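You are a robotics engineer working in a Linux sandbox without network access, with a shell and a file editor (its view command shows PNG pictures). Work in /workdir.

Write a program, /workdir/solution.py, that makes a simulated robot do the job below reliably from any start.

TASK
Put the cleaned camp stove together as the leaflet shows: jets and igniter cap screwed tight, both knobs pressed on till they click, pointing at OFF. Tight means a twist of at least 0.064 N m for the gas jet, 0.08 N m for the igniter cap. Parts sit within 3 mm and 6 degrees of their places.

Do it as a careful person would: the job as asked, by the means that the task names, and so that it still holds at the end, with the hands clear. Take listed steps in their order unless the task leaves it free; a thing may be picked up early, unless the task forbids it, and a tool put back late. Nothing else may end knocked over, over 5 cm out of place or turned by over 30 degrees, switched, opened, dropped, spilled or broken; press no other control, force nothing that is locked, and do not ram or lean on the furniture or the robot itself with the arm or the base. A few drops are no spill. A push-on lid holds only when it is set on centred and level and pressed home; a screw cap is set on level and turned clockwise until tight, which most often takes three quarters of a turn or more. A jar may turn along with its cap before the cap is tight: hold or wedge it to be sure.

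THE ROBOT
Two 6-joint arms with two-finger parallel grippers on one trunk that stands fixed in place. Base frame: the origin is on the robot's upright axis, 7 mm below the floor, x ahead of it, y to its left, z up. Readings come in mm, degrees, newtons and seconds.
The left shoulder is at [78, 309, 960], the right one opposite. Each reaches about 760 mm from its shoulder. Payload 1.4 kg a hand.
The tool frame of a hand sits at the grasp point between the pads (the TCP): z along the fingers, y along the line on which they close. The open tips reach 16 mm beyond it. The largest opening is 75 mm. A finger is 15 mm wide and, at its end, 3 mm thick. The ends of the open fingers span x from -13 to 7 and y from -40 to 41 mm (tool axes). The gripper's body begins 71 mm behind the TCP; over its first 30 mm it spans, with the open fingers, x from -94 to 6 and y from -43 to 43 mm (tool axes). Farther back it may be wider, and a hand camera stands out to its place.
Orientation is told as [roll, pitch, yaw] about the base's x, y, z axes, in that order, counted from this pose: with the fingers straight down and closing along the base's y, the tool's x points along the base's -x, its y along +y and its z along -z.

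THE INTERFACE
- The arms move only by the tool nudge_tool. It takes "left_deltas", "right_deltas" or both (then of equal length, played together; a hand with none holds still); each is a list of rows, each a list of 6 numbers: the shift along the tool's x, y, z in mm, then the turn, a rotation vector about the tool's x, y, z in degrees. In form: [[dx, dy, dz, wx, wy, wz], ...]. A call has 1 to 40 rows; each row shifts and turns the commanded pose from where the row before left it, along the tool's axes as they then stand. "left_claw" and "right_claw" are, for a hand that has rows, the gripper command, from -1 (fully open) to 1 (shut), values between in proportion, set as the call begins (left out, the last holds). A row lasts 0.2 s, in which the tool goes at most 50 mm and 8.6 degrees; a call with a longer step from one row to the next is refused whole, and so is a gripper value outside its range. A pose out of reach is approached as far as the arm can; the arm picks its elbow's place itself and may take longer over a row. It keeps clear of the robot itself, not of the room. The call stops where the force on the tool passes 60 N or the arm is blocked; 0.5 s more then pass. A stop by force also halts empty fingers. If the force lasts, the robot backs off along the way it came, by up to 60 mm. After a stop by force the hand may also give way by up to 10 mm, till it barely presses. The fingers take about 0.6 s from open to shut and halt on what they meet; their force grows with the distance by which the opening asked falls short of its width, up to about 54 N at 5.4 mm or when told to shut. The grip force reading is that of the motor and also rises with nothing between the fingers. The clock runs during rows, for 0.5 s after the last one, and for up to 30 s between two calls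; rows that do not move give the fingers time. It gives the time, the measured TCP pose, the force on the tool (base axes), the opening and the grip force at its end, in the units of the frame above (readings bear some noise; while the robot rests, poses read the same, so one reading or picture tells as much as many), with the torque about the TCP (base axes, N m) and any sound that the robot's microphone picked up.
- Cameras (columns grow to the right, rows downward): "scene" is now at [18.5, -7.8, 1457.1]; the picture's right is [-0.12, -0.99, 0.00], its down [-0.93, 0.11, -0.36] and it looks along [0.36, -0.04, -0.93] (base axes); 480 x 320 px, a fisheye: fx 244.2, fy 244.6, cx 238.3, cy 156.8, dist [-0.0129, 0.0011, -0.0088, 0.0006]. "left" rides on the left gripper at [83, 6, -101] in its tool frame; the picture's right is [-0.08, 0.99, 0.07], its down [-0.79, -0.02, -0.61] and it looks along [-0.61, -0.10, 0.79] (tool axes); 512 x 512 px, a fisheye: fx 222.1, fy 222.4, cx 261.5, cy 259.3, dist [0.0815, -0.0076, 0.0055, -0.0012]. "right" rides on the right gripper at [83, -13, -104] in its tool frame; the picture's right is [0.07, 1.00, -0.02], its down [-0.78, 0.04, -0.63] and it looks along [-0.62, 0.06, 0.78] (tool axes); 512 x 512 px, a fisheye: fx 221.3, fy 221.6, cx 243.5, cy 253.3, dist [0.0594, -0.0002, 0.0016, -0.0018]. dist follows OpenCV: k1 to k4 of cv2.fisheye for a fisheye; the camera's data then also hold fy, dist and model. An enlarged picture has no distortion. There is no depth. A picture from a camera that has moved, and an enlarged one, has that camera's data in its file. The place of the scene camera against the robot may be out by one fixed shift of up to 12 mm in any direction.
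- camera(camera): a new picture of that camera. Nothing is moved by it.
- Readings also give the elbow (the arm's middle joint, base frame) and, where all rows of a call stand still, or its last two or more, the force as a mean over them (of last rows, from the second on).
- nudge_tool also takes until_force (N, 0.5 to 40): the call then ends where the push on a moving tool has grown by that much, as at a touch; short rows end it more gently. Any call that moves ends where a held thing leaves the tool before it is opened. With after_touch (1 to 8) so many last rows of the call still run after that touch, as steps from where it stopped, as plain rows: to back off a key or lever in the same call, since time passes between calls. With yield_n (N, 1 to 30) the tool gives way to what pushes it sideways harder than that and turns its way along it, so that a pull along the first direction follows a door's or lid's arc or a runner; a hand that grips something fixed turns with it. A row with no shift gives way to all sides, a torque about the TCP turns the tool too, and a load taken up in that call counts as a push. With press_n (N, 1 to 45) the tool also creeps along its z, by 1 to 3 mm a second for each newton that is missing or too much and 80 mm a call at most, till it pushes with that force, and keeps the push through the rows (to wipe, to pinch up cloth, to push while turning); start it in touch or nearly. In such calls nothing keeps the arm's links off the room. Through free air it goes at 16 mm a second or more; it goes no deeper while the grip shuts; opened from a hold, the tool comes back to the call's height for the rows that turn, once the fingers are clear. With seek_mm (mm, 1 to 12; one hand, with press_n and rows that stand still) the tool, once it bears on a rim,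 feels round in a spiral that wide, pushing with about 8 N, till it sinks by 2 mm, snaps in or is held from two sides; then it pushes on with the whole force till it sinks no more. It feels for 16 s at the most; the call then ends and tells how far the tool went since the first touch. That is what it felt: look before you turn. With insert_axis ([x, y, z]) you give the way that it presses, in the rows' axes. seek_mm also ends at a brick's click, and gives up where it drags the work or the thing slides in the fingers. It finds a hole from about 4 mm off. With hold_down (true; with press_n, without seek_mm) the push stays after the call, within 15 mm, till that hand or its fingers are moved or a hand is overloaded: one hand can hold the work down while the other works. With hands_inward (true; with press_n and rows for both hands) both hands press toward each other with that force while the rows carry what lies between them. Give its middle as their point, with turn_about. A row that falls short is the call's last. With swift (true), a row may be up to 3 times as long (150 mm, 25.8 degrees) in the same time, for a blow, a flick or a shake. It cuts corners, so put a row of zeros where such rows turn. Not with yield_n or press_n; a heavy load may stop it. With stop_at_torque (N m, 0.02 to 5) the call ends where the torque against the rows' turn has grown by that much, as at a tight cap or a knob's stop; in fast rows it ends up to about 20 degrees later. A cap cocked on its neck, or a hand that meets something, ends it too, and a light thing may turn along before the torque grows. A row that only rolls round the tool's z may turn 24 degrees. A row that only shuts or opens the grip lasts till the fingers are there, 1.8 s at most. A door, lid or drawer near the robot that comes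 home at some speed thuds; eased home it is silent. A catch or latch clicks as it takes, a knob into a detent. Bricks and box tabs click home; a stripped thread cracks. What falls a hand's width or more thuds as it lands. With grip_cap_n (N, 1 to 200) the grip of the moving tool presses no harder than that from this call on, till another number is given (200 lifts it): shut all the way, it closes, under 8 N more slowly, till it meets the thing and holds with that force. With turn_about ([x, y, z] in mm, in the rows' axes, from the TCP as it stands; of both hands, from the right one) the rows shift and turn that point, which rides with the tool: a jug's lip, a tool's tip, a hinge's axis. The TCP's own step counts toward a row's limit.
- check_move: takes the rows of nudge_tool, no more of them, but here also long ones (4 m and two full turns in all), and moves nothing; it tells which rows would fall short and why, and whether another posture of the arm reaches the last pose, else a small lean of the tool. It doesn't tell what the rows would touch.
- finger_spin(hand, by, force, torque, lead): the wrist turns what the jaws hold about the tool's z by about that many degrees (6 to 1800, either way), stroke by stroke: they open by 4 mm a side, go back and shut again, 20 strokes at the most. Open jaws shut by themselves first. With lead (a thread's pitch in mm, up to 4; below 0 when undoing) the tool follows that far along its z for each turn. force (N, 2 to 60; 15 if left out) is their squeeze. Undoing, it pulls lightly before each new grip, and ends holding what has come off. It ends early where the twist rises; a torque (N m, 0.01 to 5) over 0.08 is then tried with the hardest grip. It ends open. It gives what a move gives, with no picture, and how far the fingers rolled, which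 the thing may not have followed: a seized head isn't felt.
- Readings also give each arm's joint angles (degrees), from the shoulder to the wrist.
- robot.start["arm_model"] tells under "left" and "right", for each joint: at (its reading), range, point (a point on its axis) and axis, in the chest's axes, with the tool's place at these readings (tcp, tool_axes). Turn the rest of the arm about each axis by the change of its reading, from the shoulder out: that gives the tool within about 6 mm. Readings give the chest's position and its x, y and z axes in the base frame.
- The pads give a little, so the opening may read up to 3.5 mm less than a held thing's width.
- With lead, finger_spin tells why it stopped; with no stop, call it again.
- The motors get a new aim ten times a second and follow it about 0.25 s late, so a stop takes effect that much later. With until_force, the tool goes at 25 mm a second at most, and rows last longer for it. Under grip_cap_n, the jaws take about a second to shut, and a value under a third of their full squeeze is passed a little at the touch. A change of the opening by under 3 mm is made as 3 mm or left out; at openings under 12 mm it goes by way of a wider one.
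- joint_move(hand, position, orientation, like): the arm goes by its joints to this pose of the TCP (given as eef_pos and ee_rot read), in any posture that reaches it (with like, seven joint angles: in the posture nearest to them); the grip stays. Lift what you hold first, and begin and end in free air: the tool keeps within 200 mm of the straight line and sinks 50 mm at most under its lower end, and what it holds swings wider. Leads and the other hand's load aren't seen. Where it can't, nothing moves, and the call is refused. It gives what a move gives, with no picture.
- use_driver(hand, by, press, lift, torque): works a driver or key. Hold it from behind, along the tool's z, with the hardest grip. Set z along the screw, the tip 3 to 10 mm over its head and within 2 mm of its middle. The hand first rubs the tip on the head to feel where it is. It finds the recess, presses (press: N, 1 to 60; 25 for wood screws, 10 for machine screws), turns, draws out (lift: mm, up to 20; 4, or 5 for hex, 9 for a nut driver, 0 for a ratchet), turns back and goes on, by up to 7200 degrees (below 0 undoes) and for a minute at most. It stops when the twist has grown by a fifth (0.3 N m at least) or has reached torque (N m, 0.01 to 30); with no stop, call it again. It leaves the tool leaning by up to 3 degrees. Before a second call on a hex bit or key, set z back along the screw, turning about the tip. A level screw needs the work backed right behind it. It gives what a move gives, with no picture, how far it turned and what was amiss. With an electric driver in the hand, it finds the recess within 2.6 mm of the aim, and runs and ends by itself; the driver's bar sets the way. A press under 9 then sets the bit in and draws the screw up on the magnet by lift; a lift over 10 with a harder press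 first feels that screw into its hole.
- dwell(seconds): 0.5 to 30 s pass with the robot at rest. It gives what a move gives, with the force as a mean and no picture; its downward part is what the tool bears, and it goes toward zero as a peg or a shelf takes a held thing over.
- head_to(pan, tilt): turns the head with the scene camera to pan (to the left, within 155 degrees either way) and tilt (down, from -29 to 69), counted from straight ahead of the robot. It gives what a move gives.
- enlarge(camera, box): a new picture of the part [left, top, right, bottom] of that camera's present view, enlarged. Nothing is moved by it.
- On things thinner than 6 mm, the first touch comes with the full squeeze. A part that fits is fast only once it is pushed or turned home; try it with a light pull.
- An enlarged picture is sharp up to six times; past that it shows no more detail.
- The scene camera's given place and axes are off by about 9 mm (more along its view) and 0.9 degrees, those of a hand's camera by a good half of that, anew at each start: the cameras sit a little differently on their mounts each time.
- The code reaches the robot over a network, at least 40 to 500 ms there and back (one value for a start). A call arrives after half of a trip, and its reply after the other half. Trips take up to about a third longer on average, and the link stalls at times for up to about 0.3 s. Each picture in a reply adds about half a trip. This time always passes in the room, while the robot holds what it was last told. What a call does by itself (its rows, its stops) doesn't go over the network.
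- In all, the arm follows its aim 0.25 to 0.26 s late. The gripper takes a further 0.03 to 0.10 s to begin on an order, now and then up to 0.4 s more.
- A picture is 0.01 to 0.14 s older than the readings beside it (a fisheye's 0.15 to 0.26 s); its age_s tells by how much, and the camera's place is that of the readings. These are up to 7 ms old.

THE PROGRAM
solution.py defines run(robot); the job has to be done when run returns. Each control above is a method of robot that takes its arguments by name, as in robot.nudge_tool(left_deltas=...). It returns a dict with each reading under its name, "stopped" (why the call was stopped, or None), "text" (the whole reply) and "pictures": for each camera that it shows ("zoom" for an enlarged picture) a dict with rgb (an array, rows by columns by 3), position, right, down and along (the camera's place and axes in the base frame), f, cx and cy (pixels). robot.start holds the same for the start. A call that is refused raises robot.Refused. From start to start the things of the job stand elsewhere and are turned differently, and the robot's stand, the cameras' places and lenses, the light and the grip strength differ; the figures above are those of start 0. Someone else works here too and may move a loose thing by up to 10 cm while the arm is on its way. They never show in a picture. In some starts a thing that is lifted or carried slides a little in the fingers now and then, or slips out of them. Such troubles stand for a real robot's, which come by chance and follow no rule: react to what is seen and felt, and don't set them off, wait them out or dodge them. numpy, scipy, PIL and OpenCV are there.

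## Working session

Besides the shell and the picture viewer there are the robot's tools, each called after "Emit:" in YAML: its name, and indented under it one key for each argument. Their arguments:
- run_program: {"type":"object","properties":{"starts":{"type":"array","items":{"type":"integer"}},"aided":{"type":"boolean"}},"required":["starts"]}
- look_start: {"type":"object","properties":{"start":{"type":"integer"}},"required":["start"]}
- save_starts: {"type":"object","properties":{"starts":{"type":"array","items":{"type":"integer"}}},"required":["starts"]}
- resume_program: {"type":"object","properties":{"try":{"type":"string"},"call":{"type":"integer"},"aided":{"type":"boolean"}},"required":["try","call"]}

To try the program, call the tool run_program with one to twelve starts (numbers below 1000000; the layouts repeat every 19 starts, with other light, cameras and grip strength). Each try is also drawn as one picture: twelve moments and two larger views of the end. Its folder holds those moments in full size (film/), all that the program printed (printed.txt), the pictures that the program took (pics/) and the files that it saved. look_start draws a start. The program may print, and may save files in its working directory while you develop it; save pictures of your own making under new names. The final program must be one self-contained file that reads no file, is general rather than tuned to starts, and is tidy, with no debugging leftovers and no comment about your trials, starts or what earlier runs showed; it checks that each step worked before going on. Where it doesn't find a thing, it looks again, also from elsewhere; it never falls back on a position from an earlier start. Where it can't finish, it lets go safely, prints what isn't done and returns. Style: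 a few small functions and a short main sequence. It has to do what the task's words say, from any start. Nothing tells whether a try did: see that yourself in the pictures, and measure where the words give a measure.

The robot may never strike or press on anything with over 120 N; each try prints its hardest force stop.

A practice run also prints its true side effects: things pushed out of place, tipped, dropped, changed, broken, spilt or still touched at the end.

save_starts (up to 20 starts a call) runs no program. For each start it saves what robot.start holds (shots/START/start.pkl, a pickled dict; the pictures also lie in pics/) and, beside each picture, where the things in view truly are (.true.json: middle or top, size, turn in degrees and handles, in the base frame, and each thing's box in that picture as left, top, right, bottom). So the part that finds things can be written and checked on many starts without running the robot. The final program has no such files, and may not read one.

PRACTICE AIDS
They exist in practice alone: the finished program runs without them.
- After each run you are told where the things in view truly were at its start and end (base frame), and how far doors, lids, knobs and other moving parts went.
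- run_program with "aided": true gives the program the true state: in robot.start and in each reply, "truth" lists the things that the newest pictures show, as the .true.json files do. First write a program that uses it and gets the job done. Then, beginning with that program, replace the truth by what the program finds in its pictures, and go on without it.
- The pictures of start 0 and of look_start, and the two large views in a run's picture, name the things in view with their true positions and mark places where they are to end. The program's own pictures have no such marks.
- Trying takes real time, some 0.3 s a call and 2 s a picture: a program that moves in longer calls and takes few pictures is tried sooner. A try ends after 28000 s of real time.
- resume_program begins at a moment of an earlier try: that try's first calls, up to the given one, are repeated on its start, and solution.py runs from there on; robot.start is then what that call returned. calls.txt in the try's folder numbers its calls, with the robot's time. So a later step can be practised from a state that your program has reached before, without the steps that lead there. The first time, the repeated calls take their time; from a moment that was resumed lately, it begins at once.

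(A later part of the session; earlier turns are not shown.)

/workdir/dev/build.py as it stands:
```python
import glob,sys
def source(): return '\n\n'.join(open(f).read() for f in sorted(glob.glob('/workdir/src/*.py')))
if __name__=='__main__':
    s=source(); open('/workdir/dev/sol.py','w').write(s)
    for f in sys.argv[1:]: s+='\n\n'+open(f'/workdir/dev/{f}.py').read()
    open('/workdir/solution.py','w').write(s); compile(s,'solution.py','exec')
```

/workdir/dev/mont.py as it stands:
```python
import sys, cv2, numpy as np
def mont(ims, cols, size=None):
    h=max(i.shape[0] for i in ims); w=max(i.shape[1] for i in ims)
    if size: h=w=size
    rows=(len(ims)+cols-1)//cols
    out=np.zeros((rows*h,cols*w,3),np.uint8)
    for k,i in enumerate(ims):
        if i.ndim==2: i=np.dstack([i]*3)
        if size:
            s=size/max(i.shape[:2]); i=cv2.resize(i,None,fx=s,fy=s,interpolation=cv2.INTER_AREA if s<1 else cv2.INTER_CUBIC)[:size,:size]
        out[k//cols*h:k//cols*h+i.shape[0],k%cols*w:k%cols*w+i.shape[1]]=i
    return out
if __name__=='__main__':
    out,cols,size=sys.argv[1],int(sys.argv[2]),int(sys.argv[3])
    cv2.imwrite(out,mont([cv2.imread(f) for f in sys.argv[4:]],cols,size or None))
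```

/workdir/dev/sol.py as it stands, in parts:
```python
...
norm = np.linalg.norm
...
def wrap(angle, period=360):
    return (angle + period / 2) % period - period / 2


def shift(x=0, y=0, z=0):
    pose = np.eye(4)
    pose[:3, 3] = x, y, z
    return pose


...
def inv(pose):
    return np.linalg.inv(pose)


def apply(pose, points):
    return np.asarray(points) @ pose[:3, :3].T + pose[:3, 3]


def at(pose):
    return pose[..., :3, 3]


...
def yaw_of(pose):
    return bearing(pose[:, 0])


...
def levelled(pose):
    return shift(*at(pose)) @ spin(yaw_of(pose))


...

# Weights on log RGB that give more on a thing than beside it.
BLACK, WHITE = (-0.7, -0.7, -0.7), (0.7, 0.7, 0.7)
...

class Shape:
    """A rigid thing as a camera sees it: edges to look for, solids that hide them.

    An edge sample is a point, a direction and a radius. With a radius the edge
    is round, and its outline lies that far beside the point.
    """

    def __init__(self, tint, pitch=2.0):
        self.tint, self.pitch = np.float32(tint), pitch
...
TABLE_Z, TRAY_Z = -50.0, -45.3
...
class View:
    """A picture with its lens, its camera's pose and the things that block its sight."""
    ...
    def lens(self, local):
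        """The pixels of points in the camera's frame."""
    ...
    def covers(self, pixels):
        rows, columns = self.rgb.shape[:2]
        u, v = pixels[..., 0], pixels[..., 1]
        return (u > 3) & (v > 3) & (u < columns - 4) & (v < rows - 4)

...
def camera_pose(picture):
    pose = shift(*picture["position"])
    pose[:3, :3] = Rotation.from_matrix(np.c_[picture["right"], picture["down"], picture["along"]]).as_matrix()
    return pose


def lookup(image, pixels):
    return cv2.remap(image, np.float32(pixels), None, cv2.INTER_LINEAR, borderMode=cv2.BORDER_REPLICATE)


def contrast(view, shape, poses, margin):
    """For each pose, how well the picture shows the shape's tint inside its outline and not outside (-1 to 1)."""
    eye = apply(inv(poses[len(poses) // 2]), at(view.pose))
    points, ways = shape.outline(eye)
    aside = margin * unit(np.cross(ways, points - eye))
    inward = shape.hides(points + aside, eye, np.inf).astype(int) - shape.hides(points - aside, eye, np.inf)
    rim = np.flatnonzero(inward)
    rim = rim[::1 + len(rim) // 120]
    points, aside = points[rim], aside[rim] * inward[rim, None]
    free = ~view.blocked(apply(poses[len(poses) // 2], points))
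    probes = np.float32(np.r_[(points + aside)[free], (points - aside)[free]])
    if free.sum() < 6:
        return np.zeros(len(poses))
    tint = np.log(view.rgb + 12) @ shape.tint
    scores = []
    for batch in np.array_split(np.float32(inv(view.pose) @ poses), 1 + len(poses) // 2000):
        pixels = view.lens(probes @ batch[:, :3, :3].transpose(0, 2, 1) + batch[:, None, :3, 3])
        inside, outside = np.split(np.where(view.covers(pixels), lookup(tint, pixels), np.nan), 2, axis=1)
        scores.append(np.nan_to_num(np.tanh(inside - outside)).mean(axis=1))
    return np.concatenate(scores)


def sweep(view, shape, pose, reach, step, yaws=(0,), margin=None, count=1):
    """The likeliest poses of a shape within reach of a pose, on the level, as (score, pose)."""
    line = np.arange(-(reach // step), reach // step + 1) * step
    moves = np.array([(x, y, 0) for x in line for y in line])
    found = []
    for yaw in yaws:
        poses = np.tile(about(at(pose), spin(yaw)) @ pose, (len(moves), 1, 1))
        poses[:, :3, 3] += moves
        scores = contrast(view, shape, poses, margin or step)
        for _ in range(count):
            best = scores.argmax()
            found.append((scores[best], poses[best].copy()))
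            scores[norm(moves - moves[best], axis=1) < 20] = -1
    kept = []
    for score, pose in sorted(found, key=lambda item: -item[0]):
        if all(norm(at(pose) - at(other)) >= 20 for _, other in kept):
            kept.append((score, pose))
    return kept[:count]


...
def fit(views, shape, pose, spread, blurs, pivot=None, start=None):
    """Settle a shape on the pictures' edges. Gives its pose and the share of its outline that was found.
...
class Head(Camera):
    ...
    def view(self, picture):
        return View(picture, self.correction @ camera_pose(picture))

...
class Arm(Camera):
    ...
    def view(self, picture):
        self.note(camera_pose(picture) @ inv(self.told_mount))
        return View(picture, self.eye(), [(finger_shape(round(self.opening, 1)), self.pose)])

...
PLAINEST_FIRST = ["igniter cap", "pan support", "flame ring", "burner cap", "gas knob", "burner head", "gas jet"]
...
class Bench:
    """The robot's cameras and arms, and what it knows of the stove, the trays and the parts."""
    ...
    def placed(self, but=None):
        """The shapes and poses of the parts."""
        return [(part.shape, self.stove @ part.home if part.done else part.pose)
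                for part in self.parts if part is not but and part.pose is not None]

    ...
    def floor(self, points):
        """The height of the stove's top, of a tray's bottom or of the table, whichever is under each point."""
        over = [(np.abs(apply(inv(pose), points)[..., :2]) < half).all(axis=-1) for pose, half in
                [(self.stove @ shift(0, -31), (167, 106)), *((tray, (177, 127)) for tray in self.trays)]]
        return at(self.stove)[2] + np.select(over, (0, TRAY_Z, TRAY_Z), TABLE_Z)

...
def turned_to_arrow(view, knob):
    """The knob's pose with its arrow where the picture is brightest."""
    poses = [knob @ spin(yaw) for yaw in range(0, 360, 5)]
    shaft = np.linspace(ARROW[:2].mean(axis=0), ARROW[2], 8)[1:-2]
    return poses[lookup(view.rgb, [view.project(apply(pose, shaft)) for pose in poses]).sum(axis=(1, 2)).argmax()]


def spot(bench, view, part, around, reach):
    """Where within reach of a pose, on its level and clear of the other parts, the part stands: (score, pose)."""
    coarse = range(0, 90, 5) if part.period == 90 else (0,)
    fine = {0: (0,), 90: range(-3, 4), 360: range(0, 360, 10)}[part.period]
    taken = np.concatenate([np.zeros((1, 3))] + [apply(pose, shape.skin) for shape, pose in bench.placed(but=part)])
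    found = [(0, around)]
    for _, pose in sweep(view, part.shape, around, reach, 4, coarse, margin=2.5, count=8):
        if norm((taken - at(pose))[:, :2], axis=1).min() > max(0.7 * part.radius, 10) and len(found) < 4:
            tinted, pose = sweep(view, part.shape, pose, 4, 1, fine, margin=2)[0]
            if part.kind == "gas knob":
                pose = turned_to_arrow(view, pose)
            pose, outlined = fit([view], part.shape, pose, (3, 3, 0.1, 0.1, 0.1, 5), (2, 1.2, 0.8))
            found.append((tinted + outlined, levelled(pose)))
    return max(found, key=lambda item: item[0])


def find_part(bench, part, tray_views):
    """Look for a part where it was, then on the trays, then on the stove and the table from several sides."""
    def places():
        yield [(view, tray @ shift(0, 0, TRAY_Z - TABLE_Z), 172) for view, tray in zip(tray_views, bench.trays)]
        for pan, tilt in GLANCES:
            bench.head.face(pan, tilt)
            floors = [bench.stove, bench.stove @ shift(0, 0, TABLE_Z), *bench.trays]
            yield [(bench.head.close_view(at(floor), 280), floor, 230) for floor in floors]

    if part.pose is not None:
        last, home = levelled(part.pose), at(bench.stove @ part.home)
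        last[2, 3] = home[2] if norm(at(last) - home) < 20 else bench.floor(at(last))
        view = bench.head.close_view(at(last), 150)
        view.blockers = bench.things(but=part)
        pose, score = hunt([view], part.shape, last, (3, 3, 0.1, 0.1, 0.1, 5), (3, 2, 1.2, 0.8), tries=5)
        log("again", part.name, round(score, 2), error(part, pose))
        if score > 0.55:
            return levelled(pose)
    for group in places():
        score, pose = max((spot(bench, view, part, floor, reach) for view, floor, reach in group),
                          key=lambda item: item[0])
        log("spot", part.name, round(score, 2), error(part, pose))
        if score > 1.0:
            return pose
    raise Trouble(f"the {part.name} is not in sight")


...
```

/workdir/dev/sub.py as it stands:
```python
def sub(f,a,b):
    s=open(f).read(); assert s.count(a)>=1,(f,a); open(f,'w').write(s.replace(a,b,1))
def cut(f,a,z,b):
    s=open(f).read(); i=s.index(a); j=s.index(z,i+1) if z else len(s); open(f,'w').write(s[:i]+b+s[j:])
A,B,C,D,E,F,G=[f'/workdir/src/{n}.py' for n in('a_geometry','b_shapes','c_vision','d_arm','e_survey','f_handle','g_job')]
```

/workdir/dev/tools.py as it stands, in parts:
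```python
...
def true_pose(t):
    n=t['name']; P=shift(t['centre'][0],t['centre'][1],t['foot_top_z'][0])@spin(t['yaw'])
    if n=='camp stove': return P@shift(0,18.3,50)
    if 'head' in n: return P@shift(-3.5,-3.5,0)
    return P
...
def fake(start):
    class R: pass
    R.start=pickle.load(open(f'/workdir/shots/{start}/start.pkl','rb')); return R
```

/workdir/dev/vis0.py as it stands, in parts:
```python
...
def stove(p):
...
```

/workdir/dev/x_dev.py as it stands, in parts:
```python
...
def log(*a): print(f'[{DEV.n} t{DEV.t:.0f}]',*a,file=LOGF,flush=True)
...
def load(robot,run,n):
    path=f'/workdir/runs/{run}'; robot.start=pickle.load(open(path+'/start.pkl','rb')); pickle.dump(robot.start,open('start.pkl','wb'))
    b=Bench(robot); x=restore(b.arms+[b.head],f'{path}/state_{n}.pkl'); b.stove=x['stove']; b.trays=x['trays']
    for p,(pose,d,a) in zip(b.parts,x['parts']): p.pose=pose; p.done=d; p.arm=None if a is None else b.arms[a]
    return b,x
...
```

Emit:
run_program:
  starts: [2,10,101,103,104,107,108,109,110,111,112,113]
  aided: true

```text
start 2: the program ran to its end; ended at 12 s after 12 calls; force stops 0; side effects: none; picture: runs/027_start2/film.png
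truly, at the start (base frame, mm): camp stove middle [641.0, -65.0, 781.0], turned -162.0 degrees; small burner head middle [584.0, 240.0, 759.0], turned 65.0 degrees; small flame ring middle [514.0, 200.0, 759.0], turned -112.0 degrees; small burner cap middle [504.0, 296.0, 756.0], turned -90.0 degrees; pan support middle [717.0, 229.0, 775.0], turned 98.0 degrees; large burner head middle [558.0, -351.0, 759.0], turned -29.0 degrees; large flame ring middle [479.0, -447.0, 759.0], turned 29.0 degrees; large burner cap middle [480.0, -373.0, 756.0], turned -5.0 degrees; pan support middle [696.0, -362.0, 775.0], turned -85.0 degrees; gas jet middle [595.0, 141.0, 756.0], turned -27.0 degrees; gas knob middle [518.0, 134.0, 762.0], turned -89.0 degrees; gas jet middle [542.0, -277.0, 756.0], turned -20.0 degrees; gas knob middle [479.0, -265.0, 762.0], turned -165.0 degrees; igniter cap middle [552.0, 295.0, 758.0], turned -57.0 degrees
truly, at the end (base frame, mm): camp stove middle [641.0, -65.0, 781.0], turned -162.0 degrees; small burner head middle [584.0, 240.0, 759.0], turned 65.0 degrees; small flame ring middle [514.0, 200.0, 759.0], turned -112.0 degrees; small burner cap middle [504.0, 296.0, 756.0], turned -90.0 degrees; pan support middle [717.0, 229.0, 775.0], turned 98.0 degrees; large burner head middle [558.0, -351.0, 759.0], turned -29.0 degrees; large flame ring middle [479.0, -447.0, 759.0], turned 29.0 degrees; large burner cap middle [480.0, -373.0, 756.0], turned -5.0 degrees; pan support middle [696.0, -362.0, 775.0], turned -85.0 degrees; gas jet middle [595.0, 141.0, 756.0], turned -27.0 degrees; gas knob middle [518.0, 134.0, 762.0], turned -89.0 degrees; gas jet middle [542.0, -277.0, 756.0], turned -20.0 degrees; gas knob middle [479.0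, -265.0, 762.0], turned -165.0 degrees; igniter cap middle [552.0, 295.0, 758.0], turned -57.0 degrees; beige parts tray middle [609.0, -364.0, 750.0], turned -88.0 degrees

start 10: the program ran to its end; ended at 6 s after 11 calls; force stops 0; side effects: none; picture: runs/027_start10/film.png
truly, at the start (base frame, mm): camp stove middle [624.0, -59.0, 793.0], turned 1.0 degrees; small burner head middle [514.0, 254.0, 771.0], turned -8.0 degrees; small flame ring middle [432.0, 335.0, 771.0], turned 110.0 degrees; small burner cap middle [451.0, 270.0, 768.0], turned 175.0 degrees; pan support middle [650.0, 238.0, 787.0], turned -117.0 degrees; large burner head middle [572.0, -327.0, 771.0], turned -2.0 degrees; large flame ring middle [485.0, -314.0, 771.0], turned 71.0 degrees; large burner cap middle [496.0, -394.0, 768.0], turned -122.0 degrees; pan support middle [685.0, -337.0, 787.0], turned -12.0 degrees; gas jet middle [535.0, 189.0, 768.0], turned 22.0 degrees; gas knob middle [453.0, 175.0, 774.0], turned 49.0 degrees; gas knob middle [470.0, -237.0, 774.0], turned -153.0 degrees; igniter cap middle [515.0, 321.0, 770.0], turned 138.0 degrees; beige parts tray middle [574.0, 255.0, 762.0], turned -92.0 degrees
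truly, at the end (base frame, mm): camp stove middle [624.0, -59.0, 793.0], turned 1.0 degrees; small burner head middle [514.0, 254.0, 771.0], turned -8.0 degrees; small flame ring middle [432.0, 335.0, 771.0], turned 110.0 degrees; small burner cap middle [451.0, 270.0, 768.0], turned 175.0 degrees; pan support middle [650.0, 238.0, 787.0], turned -117.0 degrees; large burner head middle [572.0, -327.0, 771.0], turned -2.0 degrees; large flame ring middle [485.0, -314.0, 771.0], turned 71.0 degrees; large burner cap middle [496.0, -394.0, 768.0], turned -122.0 degrees; pan support middle [685.0, -337.0, 787.0], turned -12.0 degrees; gas jet middle [535.0, 189.0, 768.0], turned 22.0 degrees; gas knob middle [453.0, 175.0, 774.0], turned 49.0 degrees; gas jet middle [555.0, -253.0, 768.0], turned 80.0 degrees; gas knob middle [470.0, -237.0, 774.0], turned -153.0 degrees; igniter cap middle [515.0, 321.0, 770.0], turned 138.0 degrees; beige parts tray middle [600.0, -332.0, 762.0], turned -91.0 degrees; beige parts tray middle [574.0, 255.0, 762.0], turned -92.0 degrees

start 101: the program ran to its end; ended at 13 s after 12 calls; force stops 0; side effects: none; picture: runs/027_start101/film.png
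truly, at the start (base frame, mm): camp stove middle [556.0, -116.0, 788.0], turned -96.0 degrees; small burner head middle [544.0, 207.0, 766.0], turned 140.0 degrees; small flame ring middle [481.0, 263.0, 766.0], turned -20.0 degrees; small burner cap middle [458.0, 199.0, 763.0], turned -21.0 degrees; pan support middle [658.0, 161.0, 782.0], turned -110.0 degrees; large burner head middle [499.0, -396.0, 766.0], turned -158.0 degrees; large flame ring middle [398.0, -391.0, 766.0], turned 126.0 degrees; large burner cap middle [421.0, -478.0, 763.0], turned -86.0 degrees; pan support middle [608.0, -424.0, 782.0], turned -102.0 degrees; gas jet middle [532.0, 131.0, 763.0], turned 168.0 degrees; gas knob middle [472.0, 127.0, 769.0], turned -116.0 degrees; gas knob middle [410.0, -333.0, 769.0], turned 161.0 degrees; igniter cap middle [567.0, 259.0, 765.0], turned 46.0 degrees; beige parts tray middle [536.0, -425.0, 757.0], turned -96.0 degrees; beige parts tray middle [597.0, 192.0, 757.0], turned -96.0 degrees
truly, at the end (base frame, mm): camp stove middle [556.0, -116.0, 788.0], turned -96.0 degrees; small burner head middle [544.0, 207.0, 766.0], turned 140.0 degrees; small flame ring middle [481.0, 263.0, 766.0], turned -20.0 degrees; small burner cap middle [458.0, 199.0, 763.0], turned -21.0 degrees; pan support middle [658.0, 161.0, 782.0], turned -110.0 degrees; large burner head middle [499.0, -396.0, 766.0], turned -158.0 degrees; large flame ring middle [398.0, -391.0, 766.0], turned 126.0 degrees; large burner cap middle [421.0, -478.0, 763.0], turned -86.0 degrees; pan support middle [608.0, -424.0, 782.0], turned -102.0 degrees; gas jet middle [532.0, 131.0, 763.0], turned 168.0 degrees; gas knob middle [472.0, 127.0, 769.0], turned -116.0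 degrees; gas jet middle [485.0, -334.0, 763.0], turned -54.0 degrees; gas knob middle [410.0, -333.0, 769.0], turned 161.0 degrees; igniter cap middle [567.0, 259.0, 765.0], turned 46.0 degrees; beige parts tray middle [536.0, -425.0, 757.0], turned -96.0 degrees

start 103: the program ran to its end; ended at 8 s after 11 calls; force stops 0; side effects: none; picture: runs/027_start103/film.png
truly, at the start (base frame, mm): camp stove middle [547.0, 1.0, 786.0], turned -85.0 degrees; small burner head middle [475.0, 302.0, 763.0], turned 114.0 degrees; small flame ring middle [401.0, 273.0, 764.0], turned 25.0 degrees; small burner cap middle [398.0, 361.0, 761.0], turned -99.0 degrees; pan support middle [605.0, 314.0, 780.0], turned -85.0 degrees; large burner head middle [615.0, -289.0, 763.0], turned 169.0 degrees; large flame ring middle [537.0, -294.0, 764.0], turned -95.0 degrees; large burner cap middle [542.0, -392.0, 761.0], turned -12.0 degrees; pan support middle [749.0, -269.0, 780.0], turned 95.0 degrees; gas jet middle [481.0, 236.0, 761.0], turned 9.0 degrees; gas knob middle [391.0, 216.0, 766.0], turned 5.0 degrees; gas jet middle [578.0, -235.0, 761.0], turned 35.0 degrees; gas knob middle [520.0, -213.0, 766.0], turned 81.0 degrees; igniter cap middle [458.0, 383.0, 763.0], turned -80.0 degrees; beige parts tray middle [527.0, 315.0, 755.0], turned -84.0 degrees
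truly, at the end (base frame, mm): camp stove middle [547.0, 1.0, 786.0], turned -85.0 degrees; small burner head middle [475.0, 302.0, 763.0], turned 114.0 degrees; small flame ring middle [401.0, 273.0, 764.0], turned 25.0 degrees; small burner cap middle [398.0, 361.0, 761.0], turned -99.0 degrees; pan support middle [605.0, 314.0, 780.0], turned -85.0 degrees; large burner head middle [615.0, -289.0, 763.0], turned 169.0 degrees; large flame ring middle [537.0, -294.0, 764.0], turned -95.0 degrees; large burner cap middle [542.0, -392.0, 761.0], turned -12.0 degrees; pan support middle [749.0, -269.0, 780.0], turned 95.0 degrees; gas jet middle [481.0, 236.0, 761.0], turned 9.0 degrees; gas knob middle [391.0, 216.0, 766.0], turned 5.0 degrees; gas jet middle [578.0, -235.0, 761.0], turned 35.0 degrees; gas knob middle [520.0, -213.0, 766.0], turned 81.0 degrees; igniter cap middle [458.0, 383.0, 763.0], turned -80.0 degrees; beige parts tray middle [527.0, 315.0, 755.0], turned -84.0 degrees

start 104: the program ran to its end; ended at 12 s after 12 calls; force stops 0; side effects: none; picture: runs/027_start104/film.png
truly, at the start (base frame, mm): camp stove middle [537.0, 55.0, 789.0], turned 179.0 degrees; small burner head middle [493.0, 328.0, 766.0], turned 19.0 degrees; small flame ring middle [431.0, 342.0, 767.0], turned 164.0 degrees; small burner cap middle [403.0, 422.0, 763.0], turned -68.0 degrees; pan support middle [628.0, 325.0, 783.0], turned 89.0 degrees; large burner head middle [467.0, -224.0, 766.0], turned 89.0 degrees; large flame ring middle [392.0, -266.0, 767.0], turned -159.0 degrees; large burner cap middle [396.0, -186.0, 763.0], turned 6.0 degrees; pan support middle [613.0, -244.0, 783.0], turned 58.0 degrees; gas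 jet middle [514.0, 271.0, 764.0], turned 7.0 degrees; gas knob middle [399.0, 276.0, 769.0], turned -123.0 degrees; gas jet middle [480.0, -153.0, 764.0], turned 116.0 degrees; gas knob middle [409.0, -119.0, 769.0], turned 106.0 degrees; igniter cap middle [513.0, 423.0, 766.0], turned -70.0 degrees; beige parts tray middle [540.0, 362.0, 758.0], turned -91.0 degrees; beige parts tray middle [529.0, -239.0, 758.0], turned -101.0 degrees
truly, at the end (base frame, mm): camp stove middle [537.0, 55.0, 789.0], turned 179.0 degrees; small burner head middle [493.0, 328.0, 766.0], turned 19.0 degrees; small flame ring middle [431.0, 342.0, 767.0], turned 164.0 degrees; small burner cap middle [403.0, 422.0, 763.0], turned -68.0 degrees; pan support middle [628.0, 325.0, 783.0], turned 89.0 degrees; large burner head middle [467.0, -224.0, 766.0], turned 89.0 degrees; large flame ring middle [392.0, -266.0, 767.0], turned -159.0 degrees; large burner cap middle [396.0, -186.0, 763.0], turned 6.0 degrees; pan support middle [613.0, -244.0, 783.0], turned 58.0 degrees; gas jet middle [514.0, 271.0, 764.0], turned 7.0 degrees; gas knob middle [399.0, 276.0, 769.0], turned -123.0 degrees; gas jet middle [480.0, -153.0, 764.0], turned 116.0 degrees; gas knob middle [409.0, -119.0, 769.0], turned 106.0 degrees; igniter cap middle [513.0, 423.0, 766.0], turned -70.0 degrees; beige parts tray middle [540.0, 362.0, 758.0], turned -91.0 degrees; beige parts tray middle [529.0, -239.0, 758.0], turned -101.0 degrees

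start 107: the program ran to its end; ended at 11 s after 12 calls; force stops 0; side effects: none; picture: runs/027_start107/film.png
truly, at the start (base frame, mm): camp stove middle [553.0, 100.0, 798.0], turned -84.0 degrees; small burner head middle [465.0, 400.0, 775.0], turned -143.0 degrees; small flame ring middle [388.0, 445.0, 776.0], turned 164.0 degrees; small burner cap middle [410.0, 376.0, 773.0], turned 176.0 degrees; pan support middle [616.0, 413.0, 792.0], turned 12.0 degrees; large burner head middle [553.0, -223.0, 775.0], turned -45.0 degrees; large flame ring middle [473.0, -282.0, 776.0], turned 25.0 degrees; large burner cap middle [471.0, -188.0, 773.0], turned 93.0 degrees; pan support middle [675.0, -155.0, 792.0], turned -87.0 degrees; gas jet middle [474.0, 344.0, 773.0], turned 15.0 degrees; gas knob middle [418.0, 314.0, 778.0], turned -110.0 degrees; gas jet middle [527.0, -111.0, 773.0], turned -89.0 degrees; gas knob middle [465.0, -112.0, 778.0], turned 110.0 degrees; igniter cap middle [489.0, 470.0, 775.0], turned 31.0 degrees; beige parts tray middle [523.0, 411.0, 767.0], turned -84.0 degrees; beige parts tray middle [586.0, -205.0, 767.0], turned -84.0 degrees
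truly, at the end (base frame, mm): camp stove middle [553.0, 100.0, 798.0], turned -84.0 degrees; small burner head middle [465.0, 400.0, 775.0], turned -143.0 degrees; small flame ring middle [388.0, 445.0, 776.0], turned 164.0 degrees; small burner cap middle [410.0, 376.0, 773.0], turned 176.0 degrees; pan support middle [616.0, 413.0, 792.0], turned 12.0 degrees; large burner head middle [553.0, -223.0, 775.0], turned -45.0 degrees; large flame ring middle [473.0, -282.0, 776.0], turned 25.0 degrees; large burner cap middle [471.0, -188.0, 773.0], turned 93.0 degrees; pan support middle [675.0, -155.0, 792.0], turned -87.0 degrees; gas knob middle [418.0, 314.0, 778.0], turned -110.0 degrees; gas jet middle [527.0, -111.0, 773.0], turned -89.0 degrees; gas knob middle [465.0, -112.0, 778.0], turned 110.0 degrees; igniter cap middle [489.0, 470.0, 775.0], turned 31.0 degrees; beige parts tray middle [523.0, 411.0, 767.0], turned -84.0 degrees

start 108: the program ran to its end; ended at 9 s after 12 calls; force stops 0; side effects: none; picture: runs/027_start108/film.png
truly, at the start (base frame, mm): camp stove middle [514.0, 83.0, 793.0], turned -88.0 degrees; small burner head middle [518.0, 365.0, 770.0], turned 127.0 degrees; small flame ring middle [427.0, 362.0, 771.0], turned 50.0 degrees; small burner cap middle [447.0, 462.0, 767.0], turned 64.0 degrees; pan support middle [643.0, 362.0, 787.0], turned 100.0 degrees; large burner head middle [552.0, -203.0, 770.0], turned -175.0 degrees; large flame ring middle [457.0, -213.0, 771.0], turned -27.0 degrees; large burner cap middle [472.0, -317.0, 767.0], turned -57.0 degrees; pan support middle [678.0, -221.0, 787.0], turned 86.0 degrees; gas knob middle [440.0, 302.0, 773.0], turned -19.0 degrees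; gas jet middle [542.0, -119.0, 768.0], turned -91.0 degrees; gas knob middle [471.0, -125.0, 773.0], turned -10.0 degrees; igniter cap middle [498.0, 494.0, 770.0], turned -125.0 degrees; beige parts tray middle [594.0, -226.0, 762.0], turned -89.0 degrees; beige parts tray middle [550.0, 393.0, 762.0], turned -89.0 degrees
truly, at the end (base frame, mm): camp stove middle [514.0, 83.0, 793.0], turned -88.0 degrees; small burner head middle [518.0, 365.0, 770.0], turned 127.0 degrees; small flame ring middle [427.0, 362.0, 771.0], turned 50.0 degrees; small burner cap middle [447.0, 462.0, 767.0], turned 64.0 degrees; pan support middle [643.0, 362.0, 787.0], turned 100.0 degrees; large burner head middle [552.0, -203.0, 770.0], turned -175.0 degrees; large flame ring middle [457.0, -213.0, 771.0], turned -27.0 degrees; large burner cap middle [472.0, -317.0, 767.0], turned -57.0 degrees; pan support middle [678.0, -221.0, 787.0], turned 86.0 degrees; gas knob middle [440.0, 302.0, 773.0], turned -19.0 degrees; gas jet middle [542.0, -119.0, 768.0], turned -91.0 degrees; gas knob middle [471.0, -125.0, 773.0], turned -10.0 degrees; igniter cap middle [498.0, 494.0, 770.0], turned -125.0 degrees; beige parts tray middle [550.0, 393.0, 762.0], turned -89.0 degrees

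start 109: the program ran to its end; ended at 8 s after 12 calls; force stops 0; side effects: none; picture: runs/027_start109/film.png
truly, at the start (base frame, mm): camp stove middle [518.0, -88.0, 791.0], turned -89.0 degrees; small burner head middle [497.0, 210.0, 768.0], turned 66.0 degrees; small flame ring middle [403.0, 300.0, 769.0], turned -156.0 degrees; small burner cap middle [431.0, 211.0, 766.0], turned -134.0 degrees; pan support middle [626.0, 220.0, 785.0], turned 167.0 degrees; large burner head middle [505.0, -412.0, 768.0], turned -163.0 degrees; large flame ring middle [440.0, -382.0, 769.0], turned -81.0 degrees; large burner cap middle [421.0, -455.0, 766.0], turned 143.0 degrees; pan support middle [633.0, -360.0, 785.0], turned -13.0 degrees; gas jet middle [503.0, 127.0, 766.0], turned -62.0 degrees; gas knob middle [407.0, 147.0, 771.0], turned -31.0 degrees; gas jet middle [515.0, -307.0, 766.0], turned -128.0 degrees; gas knob middle [408.0, -325.0, 771.0], turned -37.0 degrees; igniter cap middle [498.0, 272.0, 768.0], turned -54.0 degrees; beige parts tray middle [545.0, -398.0, 760.0], turned -90.0 degrees; beige parts tray middle [546.0, 222.0, 760.0], turned -90.0 degrees
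truly, at the end (base frame, mm): camp stove middle [518.0, -88.0, 791.0], turned -89.0 degrees; small burner head middle [497.0, 210.0, 768.0], turned 66.0 degrees; small flame ring middle [403.0, 300.0, 769.0], turned -156.0 degrees; small burner cap middle [431.0, 211.0, 766.0], turned -134.0 degrees; pan support middle [626.0, 220.0, 785.0], turned 167.0 degrees; large burner head middle [505.0, -412.0, 768.0], turned -163.0 degrees; large flame ring middle [440.0, -382.0, 769.0], turned -81.0 degrees; large burner cap middle [421.0, -455.0, 766.0], turned 143.0 degrees; pan support middle [633.0, -360.0, 785.0], turned -13.0 degrees; gas jet middle [503.0, 127.0, 766.0], turned -62.0 degrees; gas knob middle [407.0, 147.0, 771.0], turned -31.0 degrees; gas jet middle [515.0, -307.0, 766.0], turned -128.0 degrees; gas knob middle [408.0, -325.0, 771.0], turned -37.0 degrees; igniter cap middle [498.0, 272.0, 768.0], turned -54.0 degrees; beige parts tray middle [545.0, -398.0, 760.0], turned -90.0 degrees; beige parts tray middle [546.0, 222.0, 760.0], turned -90.0 degrees

start 110: the program ran to its end; ended at 9 s after 12 calls; force stops 0; side effects: none; picture: runs/027_start110/film.png
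truly, at the start (base frame, mm): camp stove middle [613.0, -76.0, 781.0], turned -177.0 degrees; small burner head middle [548.0, 233.0, 758.0], turned 50.0 degrees; small flame ring middle [462.0, 311.0, 759.0], turned 96.0 degrees; small burner cap middle [488.0, 199.0, 756.0], turned 91.0 degrees; pan support middle [688.0, 232.0, 775.0], turned -161.0 degrees; large burner head middle [526.0, -345.0, 758.0], turned -129.0 degrees; large flame ring middle [431.0, -343.0, 759.0], turned -172.0 degrees; large burner cap middle [460.0, -415.0, 756.0], turned -52.0 degrees; pan support middle [650.0, -343.0, 775.0], turned -108.0 degrees; gas knob middle [492.0, 131.0, 761.0], turned 49.0 degrees; gas jet middle [512.0, -288.0, 756.0], turned 105.0 degrees; gas knob middle [432.0, -275.0, 761.0], turned -113.0 degrees; igniter cap middle [580.0, 289.0, 758.0], turned -100.0 degrees; beige parts tray middle [574.0, -358.0, 750.0], turned -92.0 degrees
truly, at the end (base frame, mm): camp stove middle [613.0, -76.0, 781.0], turned -177.0 degrees; small burner head middle [548.0, 233.0, 758.0], turned 50.0 degrees; small flame ring middle [462.0, 311.0, 759.0], turned 96.0 degrees; small burner cap middle [488.0, 199.0, 756.0], turned 91.0 degrees; pan support middle [688.0, 232.0, 775.0], turned -161.0 degrees; large burner head middle [526.0, -345.0, 758.0], turned -129.0 degrees; large flame ring middle [431.0, -343.0, 759.0], turned -172.0 degrees; large burner cap middle [460.0, -415.0, 756.0], turned -52.0 degrees; pan support middle [650.0, -343.0, 775.0], turned -108.0 degrees; gas jet middle [589.0, 117.0, 756.0], turned 7.0 degrees; gas knob middle [492.0, 131.0, 761.0], turned 49.0 degrees; gas jet middle [512.0, -288.0, 756.0], turned 105.0 degrees; gas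 knob middle [432.0, -275.0, 761.0], turned -113.0 degrees; igniter cap middle [580.0, 289.0, 758.0], turned -100.0 degrees; beige parts tray middle [574.0, -358.0, 750.0], turned -92.0 degrees

start 111: the program ran to its end; ended at 8 s after 11 calls; force stops 0; side effects: none; picture: runs/027_start111/film.png
truly, at the start (base frame, mm): camp stove middle [552.0, 35.0, 795.0], turned -86.0 degrees; small burner head middle [497.0, 351.0, 773.0], turned -16.0 degrees; small flame ring middle [397.0, 403.0, 773.0], turned -179.0 degrees; small burner cap middle [430.0, 327.0, 770.0], turned -163.0 degrees; pan support middle [629.0, 310.0, 789.0], turned -101.0 degrees; large burner head middle [528.0, -290.0, 773.0], turned 101.0 degrees; large flame ring middle [465.0, -371.0, 773.0], turned -96.0 degrees; large burner cap middle [453.0, -286.0, 770.0], turned -163.0 degrees; pan support middle [643.0, -234.0, 789.0], turned 20.0 degrees; gas jet middle [490.0, 250.0, 770.0], turned -106.0 degrees; gas knob middle [423.0, 265.0, 776.0], turned 96.0 degrees; gas jet middle [517.0, -174.0, 770.0], turned -35.0 degrees; gas knob middle [465.0, -204.0, 776.0], turned -142.0 degrees; igniter cap middle [477.0, 426.0, 772.0], turned -4.0 degrees; beige parts tray middle [540.0, 345.0, 764.0], turned -86.0 degrees; beige parts tray middle [584.0, -273.0, 764.0], turned -86.0 degrees
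truly, at the end (base frame, mm): camp stove middle [552.0, 35.0, 795.0], turned -86.0 degrees; small burner head middle [497.0, 351.0, 773.0], turned -16.0 degrees; small flame ring middle [397.0, 403.0, 773.0], turned -179.0 degrees; small burner cap middle [430.0, 327.0, 770.0], turned -163.0 degrees; pan support middle [629.0, 310.0, 789.0], turned -101.0 degrees; large burner head middle [528.0, -290.0, 773.0], turned 101.0 degrees; large flame ring middle [465.0, -371.0, 773.0], turned -96.0 degrees; large burner cap middle [453.0, -286.0, 770.0], turned -163.0 degrees; pan support middle [643.0, -234.0, 789.0], turned 20.0 degrees; gas jet middle [490.0, 250.0, 770.0], turned -106.0 degrees; gas knob middle [423.0, 265.0, 776.0], turned 96.0 degrees; gas jet middle [517.0, -174.0, 770.0], turned -35.0 degrees; gas knob middle [465.0, -204.0, 776.0], turned -142.0 degrees; igniter cap middle [477.0, 426.0, 772.0], turned -4.0 degrees; beige parts tray middle [540.0, 345.0, 764.0], turned -86.0 degrees; beige parts tray middle [584.0, -273.0, 764.0], turned -86.0 degrees

start 112: the program ran to its end; ended at 5 s after 10 calls; force stops 0; side effects: none; picture: runs/027_start112/film.png
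truly, at the start (base frame, mm): camp stove middle [579.0, 29.0, 791.0], turned -93.0 degrees; small burner head middle [546.0, 335.0, 769.0], turned -11.0 degrees; small flame ring middle [477.0, 323.0, 769.0], turned -175.0 degrees; small burner cap middle [475.0, 420.0, 766.0], turned -26.0 degrees; pan support middle [673.0, 307.0, 785.0], turned 173.0 degrees; large burner head middle [518.0, -271.0, 769.0], turned 132.0 degrees; large flame ring middle [445.0, -340.0, 769.0], turned 108.0 degrees; large burner cap middle [423.0, -266.0, 766.0], turned 89.0 degrees; pan support middle [646.0, -261.0, 785.0], turned -22.0 degrees; gas knob middle [465.0, 270.0, 772.0], turned 50.0 degrees; gas jet middle [524.0, -160.0, 766.0], turned -150.0 degrees; gas knob middle [451.0, -169.0, 772.0], turned -160.0 degrees; igniter cap middle [569.0, 432.0, 768.0], turned 169.0 degrees; beige parts tray middle [560.0, -276.0, 760.0], turned -93.0 degrees; beige parts tray middle [604.0, 338.0, 760.0], turned -95.0 degrees
truly, at the end (base frame, mm): camp stove middle [579.0, 29.0, 791.0], turned -93.0 degrees; small burner head middle [546.0, 335.0, 769.0], turned -11.0 degrees; small flame ring middle [477.0, 323.0, 769.0], turned -175.0 degrees; small burner cap middle [475.0, 420.0, 766.0], turned -26.0 degrees; pan support middle [673.0, 307.0, 785.0], turned 173.0 degrees; large burner head middle [518.0, -271.0, 769.0], turned 132.0 degrees; large flame ring middle [445.0, -340.0, 769.0], turned 108.0 degrees; large burner cap middle [423.0, -266.0, 766.0], turned 89.0 degrees; pan support middle [646.0, -261.0, 785.0], turned -22.0 degrees; gas knob middle [465.0, 270.0, 772.0], turned 50.0 degrees; gas jet middle [524.0, -160.0, 766.0], turned -150.0 degrees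; gas knob middle [451.0, -169.0, 772.0], turned -160.0 degrees; igniter cap middle [569.0, 432.0, 768.0], turned 169.0 degrees; beige parts tray middle [560.0, -276.0, 760.0], turned -93.0 degrees; beige parts tray middle [604.0, 338.0, 760.0], turned -95.0 degrees

start 113: the program ran to its end; ended at 9 s after 12 calls; force stops 0; side effects: none; picture: runs/027_start113/film.png
truly, at the start (base frame, mm): camp stove middle [555.0, -57.0, 784.0], turned -88.0 degrees; small burner head middle [491.0, 249.0, 762.0], turned 93.0 degrees; small flame ring middle [436.0, 317.0, 762.0], turned 84.0 degrees; small burner cap middle [442.0, 214.0, 759.0], turned -132.0 degrees; pan support middle [639.0, 222.0, 778.0], turned -73.0 degrees; large burner head middle [518.0, -372.0, 762.0], turned -7.0 degrees; large flame ring middle [431.0, -350.0, 762.0], turned 52.0 degrees; large burner cap middle [465.0, -436.0, 759.0], turned -171.0 degrees; pan support middle [662.0, -363.0, 778.0], turned 76.0 degrees; gas jet middle [517.0, 158.0, 759.0], turned 10.0 degrees; gas knob middle [409.0, 170.0, 765.0], turned 111.0 degrees; gas knob middle [445.0, -271.0, 765.0], turned -53.0 degrees; igniter cap middle [495.0, 348.0, 761.0], turned 24.0 degrees; beige parts tray middle [553.0, 252.0, 753.0], turned -88.0 degrees; beige parts tray middle [574.0, -367.0, 753.0], turned -88.0 degrees
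truly, at the end (base frame, mm): camp stove middle [555.0, -57.0, 784.0], turned -88.0 degrees; small burner head middle [491.0, 249.0, 762.0], turned 93.0 degrees; small flame ring middle [436.0, 317.0, 762.0], turned 84.0 degrees; small burner cap middle [442.0, 214.0, 759.0], turned -132.0 degrees; pan support middle [639.0, 222.0, 778.0], turned -73.0 degrees; large burner head middle [518.0, -372.0, 762.0], turned -7.0 degrees; large flame ring middle [431.0, -350.0, 762.0], turned 52.0 degrees; large burner cap middle [465.0, -436.0, 759.0], turned -171.0 degrees; pan support middle [662.0, -363.0, 778.0], turned 76.0 degrees; gas jet middle [517.0, 158.0, 759.0], turned 10.0 degrees; gas knob middle [409.0, 170.0, 765.0], turned 111.0 degrees; gas jet middle [519.0, -272.0, 759.0], turned 36.0 degrees; gas knob middle [445.0, -271.0, 765.0], turned -53.0 degrees; igniter cap middle [495.0, 348.0, 761.0], turned 24.0 degrees; beige parts tray middle [574.0, -367.0, 753.0], turned -88.0 degrees; beige parts tray middle [553.0, 252.0, 753.0], turned -88.0 degrees
```

```bash
cd /workdir && PYTHONPATH=dev python3 - <<'E'
from sub import *
cut(B,"# Weights on log RGB","class Shape","""# Weights on log RGB that give more on a thing than beside it. Grey steel may differ from its ground in any way.
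BLACK, BRASS = [(-0.7, -0.7, -0.7)], [(2.0, 2.0, -4.0)]
RED, GREEN = [(2.5, -2.5, 0.0)], [(-4.0, 5.0, -1.0)]
STEEL = [(1.0, 1.0, 1.0), (2.5, 2.5, -5.0), (4.0, -4.0, 0.0)]


""")
cut(C,"    tint = np.log(view.rgb","def sweep","""    tint = np.log(view.rgb + 12) @ shape.tint.T
    scores = []
    for batch in np.array_split(np.float32(inv(view.pose) @ poses), 1 + len(poses) // 2000):
        pixels = view.lens(probes @ batch[:, :3, :3].transpose(0, 2, 1) + batch[:, None, :3, 3])
        step = np.subtract(*np.split(lookup(tint, pixels), 2, axis=1))
        covered = np.logical_and(*np.split(view.covers(pixels), 2, axis=1))
        scores.append((covered * np.tanh(step if len(shape.tint) == 1 else norm(step, axis=2))).mean(axis=1))
    return np.concatenate(scores)


""")
sub(C,'''def sweep(view, shape, pose, reach, step, yaws=(0,), margin=None, count=1):
    """The likeliest poses of a shape within reach of a pose, on the level, as (score, pose)."""
    line = np.arange(-(reach // step), reach // step + 1) * step
    moves = np.array([(x, y, 0) for x in line for y in line])
''','''def sweep(view, shape, pose, reach, step, yaws=(0,), margin=None, count=1, allowed=None):
    """The likeliest poses of a shape within reach of a pose, on the level, as (score, pose)."""
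    line = np.arange(-(reach // step), reach // step + 1) * step
    moves = np.array([(x, y, 0) for x in line for y in line])
    if allowed:
        moves = moves[allowed(at(pose) + moves)]
''')
cut(E,"    taken = np.concatenate([np.zeros((1, 3))]","def find_part",'''    taken = np.concatenate([np.zeros((1, 3))] + [apply(pose, shape.skin) for shape, pose in bench.placed(but=part)])

    def vacant(points):
        return (KDTree(taken[:, :2]).query(points[:, :2])[0] > max(0.7 * part.radius, 10)) \\
            & (np.abs(bench.floor(points) - points[:, 2]) < 8)

    found = []
    for _, pose in sweep(view, part.shape, around, reach, 4, coarse, margin=2.5, count=4, allowed=vacant):
        tinted, pose = sweep(view, part.shape, pose, 4, 1, fine, margin=2)[0]
        if part.kind == "gas knob":
            pose = turned_to_arrow(view, pose)
        pose, outlined = fit([view], part.shape, pose, (3, 3, 0.1, 0.1, 0.1, 5), (2, 1.2, 0.8))
        found.append((tinted + outlined, levelled(pose)))
        log("cand", round(_, 2), round(tinted, 2), round(outlined, 2), pose)
    return max(found, key=lambda item: item[0])


''')
E
cat > dev/t_spot.py <<'E'
import tools
from tools import *
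import sys
for f in sorted(glob.glob('/workdir/runs/*/scene2.pkl'))[int(sys.argv[1])::2]:
    d=pickle.load(open(f,'rb')); b=Bench(fake(0)); b.stove=d['stove']; b.trays=d['trays']
    T=[t for t in d['truth'] if t['name']=='camp stove'][0]; M=b.stove@inv(true_pose(T))
    views=[View(p,d['corr']@camera_pose(p)) for p in d['P'][-2:]]; out=[]; t0=time.time()
    for part in sorted(b.parts,key=lambda part:(PLAINEST_FIRST.index(part.kind),-part.radius)):
        C=[]; tools.log=lambda *a:C.append(a[1:])
        sc,pose=max((spot(b,v,part,t@shift(0,0,TRAY_Z-TABLE_Z),172) for v,t in zip(views,b.trays)),key=lambda i:i[0])
        Ts=[M@true_pose(t) for t in d['truth'] if t['name'].endswith(part.kind) and (t['name']==part.kind or t['name']==part.name)]
        dist=lambda P:min(norm(at(P)-at(T)) for T in Ts)
        T=min(Ts,key=lambda T:norm(at(pose)-at(T))); ye=wrap(yaw_of(pose)-yaw_of(T),part.period) if part.period else 0
        bad=max([c[1]+c[2] for c in C if dist(c[3])>12],default=0); good=[c for c in C if dist(c[3])<12]
        part.pose=pose
        out.append(f"{part.kind.split()[-1][:4]} {sc:.2f}/{bad:.2f}"+(f" [{good[0][0]:.2f} {good[0][1]:.2f} {good[0][2]:.2f}]" if 'head' in part.kind and good else '')+(f" ERR {dist(pose):.0f} {ye:.0f}" if dist(pose)>8 or abs(ye)>8 else ''))
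    print(f.split('/')[-2][9:],'|'.join(out),round(time.time()-t0))
E
cd dev; (python3 t_spot.py 0 > /tmp/a.txt &  python3 t_spot.py 1 > /tmp/b.txt; wait); cat /tmp/a.txt /tmp/b.txt
```

```text
10 cap 1.62/0.73|supp 1.67/0.79|supp 1.66/0.60|ring 1.67/0.85|ring 1.65/0.50|cap 1.73/0.87|cap 1.68/0.78|knob 1.66/0.97|knob 1.65/0.97|head 1.46/1.03 [0.77 0.78 0.68] ERR 1 -9|head 1.29/1.15 [0.68 0.68 0.61]|jet 1.73/0.79|jet 1.70/0.79 10
103 cap 1.56/0.63|supp 1.62/0.64|supp 1.58/0.64|ring 1.67/0.86|ring 1.63/0.70|cap 1.70/0.88|cap 1.67/0.95|knob 1.65/0.96|knob 1.60/0.96|head 1.47/1.05 [0.69 0.80 0.67]|head 1.49/1.18 [0.70 0.85 0.64]|jet 1.72/0.91|jet 1.70/0.91 9
107 cap 1.59/0.67|supp 1.61/0.63|supp 1.56/0.56|ring 1.61/0.78|ring 1.55/0.57|cap 1.70/0.78|cap 1.69/0.83|knob 1.58/0.98|knob 1.50/0.98|head 1.43/1.11 [0.69 0.79 0.64]|head 1.45/1.06 [0.70 0.82 0.63]|jet 1.69/1.08|jet 1.66/1.08 9
109 cap 1.58/0.65|supp 1.59/0.70|supp 1.58/0.55|ring 1.65/0.92|ring 1.62/0.72|cap 1.67/0.77|cap 1.65/0.75|knob 1.55/0.99|knob 1.50/0.99|head 1.50/1.07 [0.76 0.84 0.67]|head 1.52/1.10 [0.71 0.88 0.64]|jet 1.68/0.90|jet 1.64/0.90 9
111 cap 1.65/0.66|supp 1.68/0.59|supp 1.61/0.59|ring 1.67/0.80|ring 1.60/0.60|cap 1.60/0.77|cap 1.66/0.81|knob 1.65/0.97|knob 1.64/0.97|head 1.47/1.07 [0.69 0.80 0.67]|head 1.42/1.07 [0.72 0.79 0.63]|jet 1.68/0.84|jet 1.66/0.84 9
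113 cap 1.63/0.67|supp 1.64/0.80|supp 1.61/0.80|ring 1.65/0.78|ring 1.63/0.68|cap 1.70/0.82|cap 1.61/0.99|knob 1.62/1.06|knob 1.56/1.06|head 1.49/1.11 [0.80 0.82 0.67]|head 1.51/1.17 [0.71 0.86 0.65]|jet 1.71/0.98|jet 1.67/0.98 9
101 cap 1.66/0.73|supp 1.66/0.61|supp 1.66/0.61|ring 1.69/0.81|ring 1.67/0.61|cap 1.74/0.88|cap 1.73/0.91|knob 1.66/0.97|knob 1.65/0.97|head 1.46/1.11 [0.74 0.79 0.67]|head 1.43/1.18 [0.64 0.79 0.64]|jet 1.73/0.88|jet 1.70/0.88 9
104 cap 1.67/0.68|supp 1.63/0.81|supp 1.61/0.65|ring 1.68/0.79|ring 1.61/0.67|cap 1.62/0.82|cap 1.73/0.88|knob 1.56/1.08|knob 1.55/1.08|head 1.53/1.11 [0.70 0.86 0.68]|head 1.53/1.16 [0.80 0.90 0.64]|jet 1.71/1.04|jet 1.67/1.04 9
108 cap 1.64/0.73|supp 1.67/0.72|supp 1.63/0.66|ring 1.69/0.80|ring 1.60/0.59|cap 1.63/0.85|cap 1.71/0.94|knob 1.63/1.05|knob 1.61/1.05|head 1.39/1.13 [0.65 0.74 0.65]|head 1.42/1.11 [0.70 0.77 0.65]|jet 1.73/1.64|jet 1.64/1.64 ERR 439 0 9
110 cap 1.56/0.60|supp 1.64/0.88|supp 1.63/0.76|ring 1.64/0.95|ring 1.56/0.71|cap 1.70/0.93|cap 1.68/0.88|knob 1.61/1.04|knob 1.56/1.04|head 1.52/0.99 [0.73 0.83 0.69]|head 1.51/1.06 [0.70 0.87 0.65]|jet 1.65/1.65 ERR 411 0|jet 1.64/1.04 9
112 cap 1.62/0.68|supp 1.63/0.98|supp 1.59/0.61|ring 1.66/0.89|ring 1.64/0.65|cap 1.63/0.79|cap 1.71/1.07|knob 1.56/0.95|knob 1.49/0.95|head 1.42/1.01 [0.72 0.76 0.66]|head 1.43/1.16 [0.80 0.81 0.62]|jet 1.68/1.69 ERR 397 0|jet 1.59/0.89 9
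2 cap 1.60/0.66|supp 1.59/0.87|supp 1.59/0.69|ring 1.64/0.72|ring 1.60/0.66|cap 1.72/0.83|cap 1.66/0.87|knob 1.65/0.90|knob 1.61/0.90|head 1.28/1.05 [0.62 0.69 0.59]|head 1.12/1.12 [0.58 0.60 0.40] ERR 569 37|jet 1.67/1.28|jet 1.65/1.28 9
```

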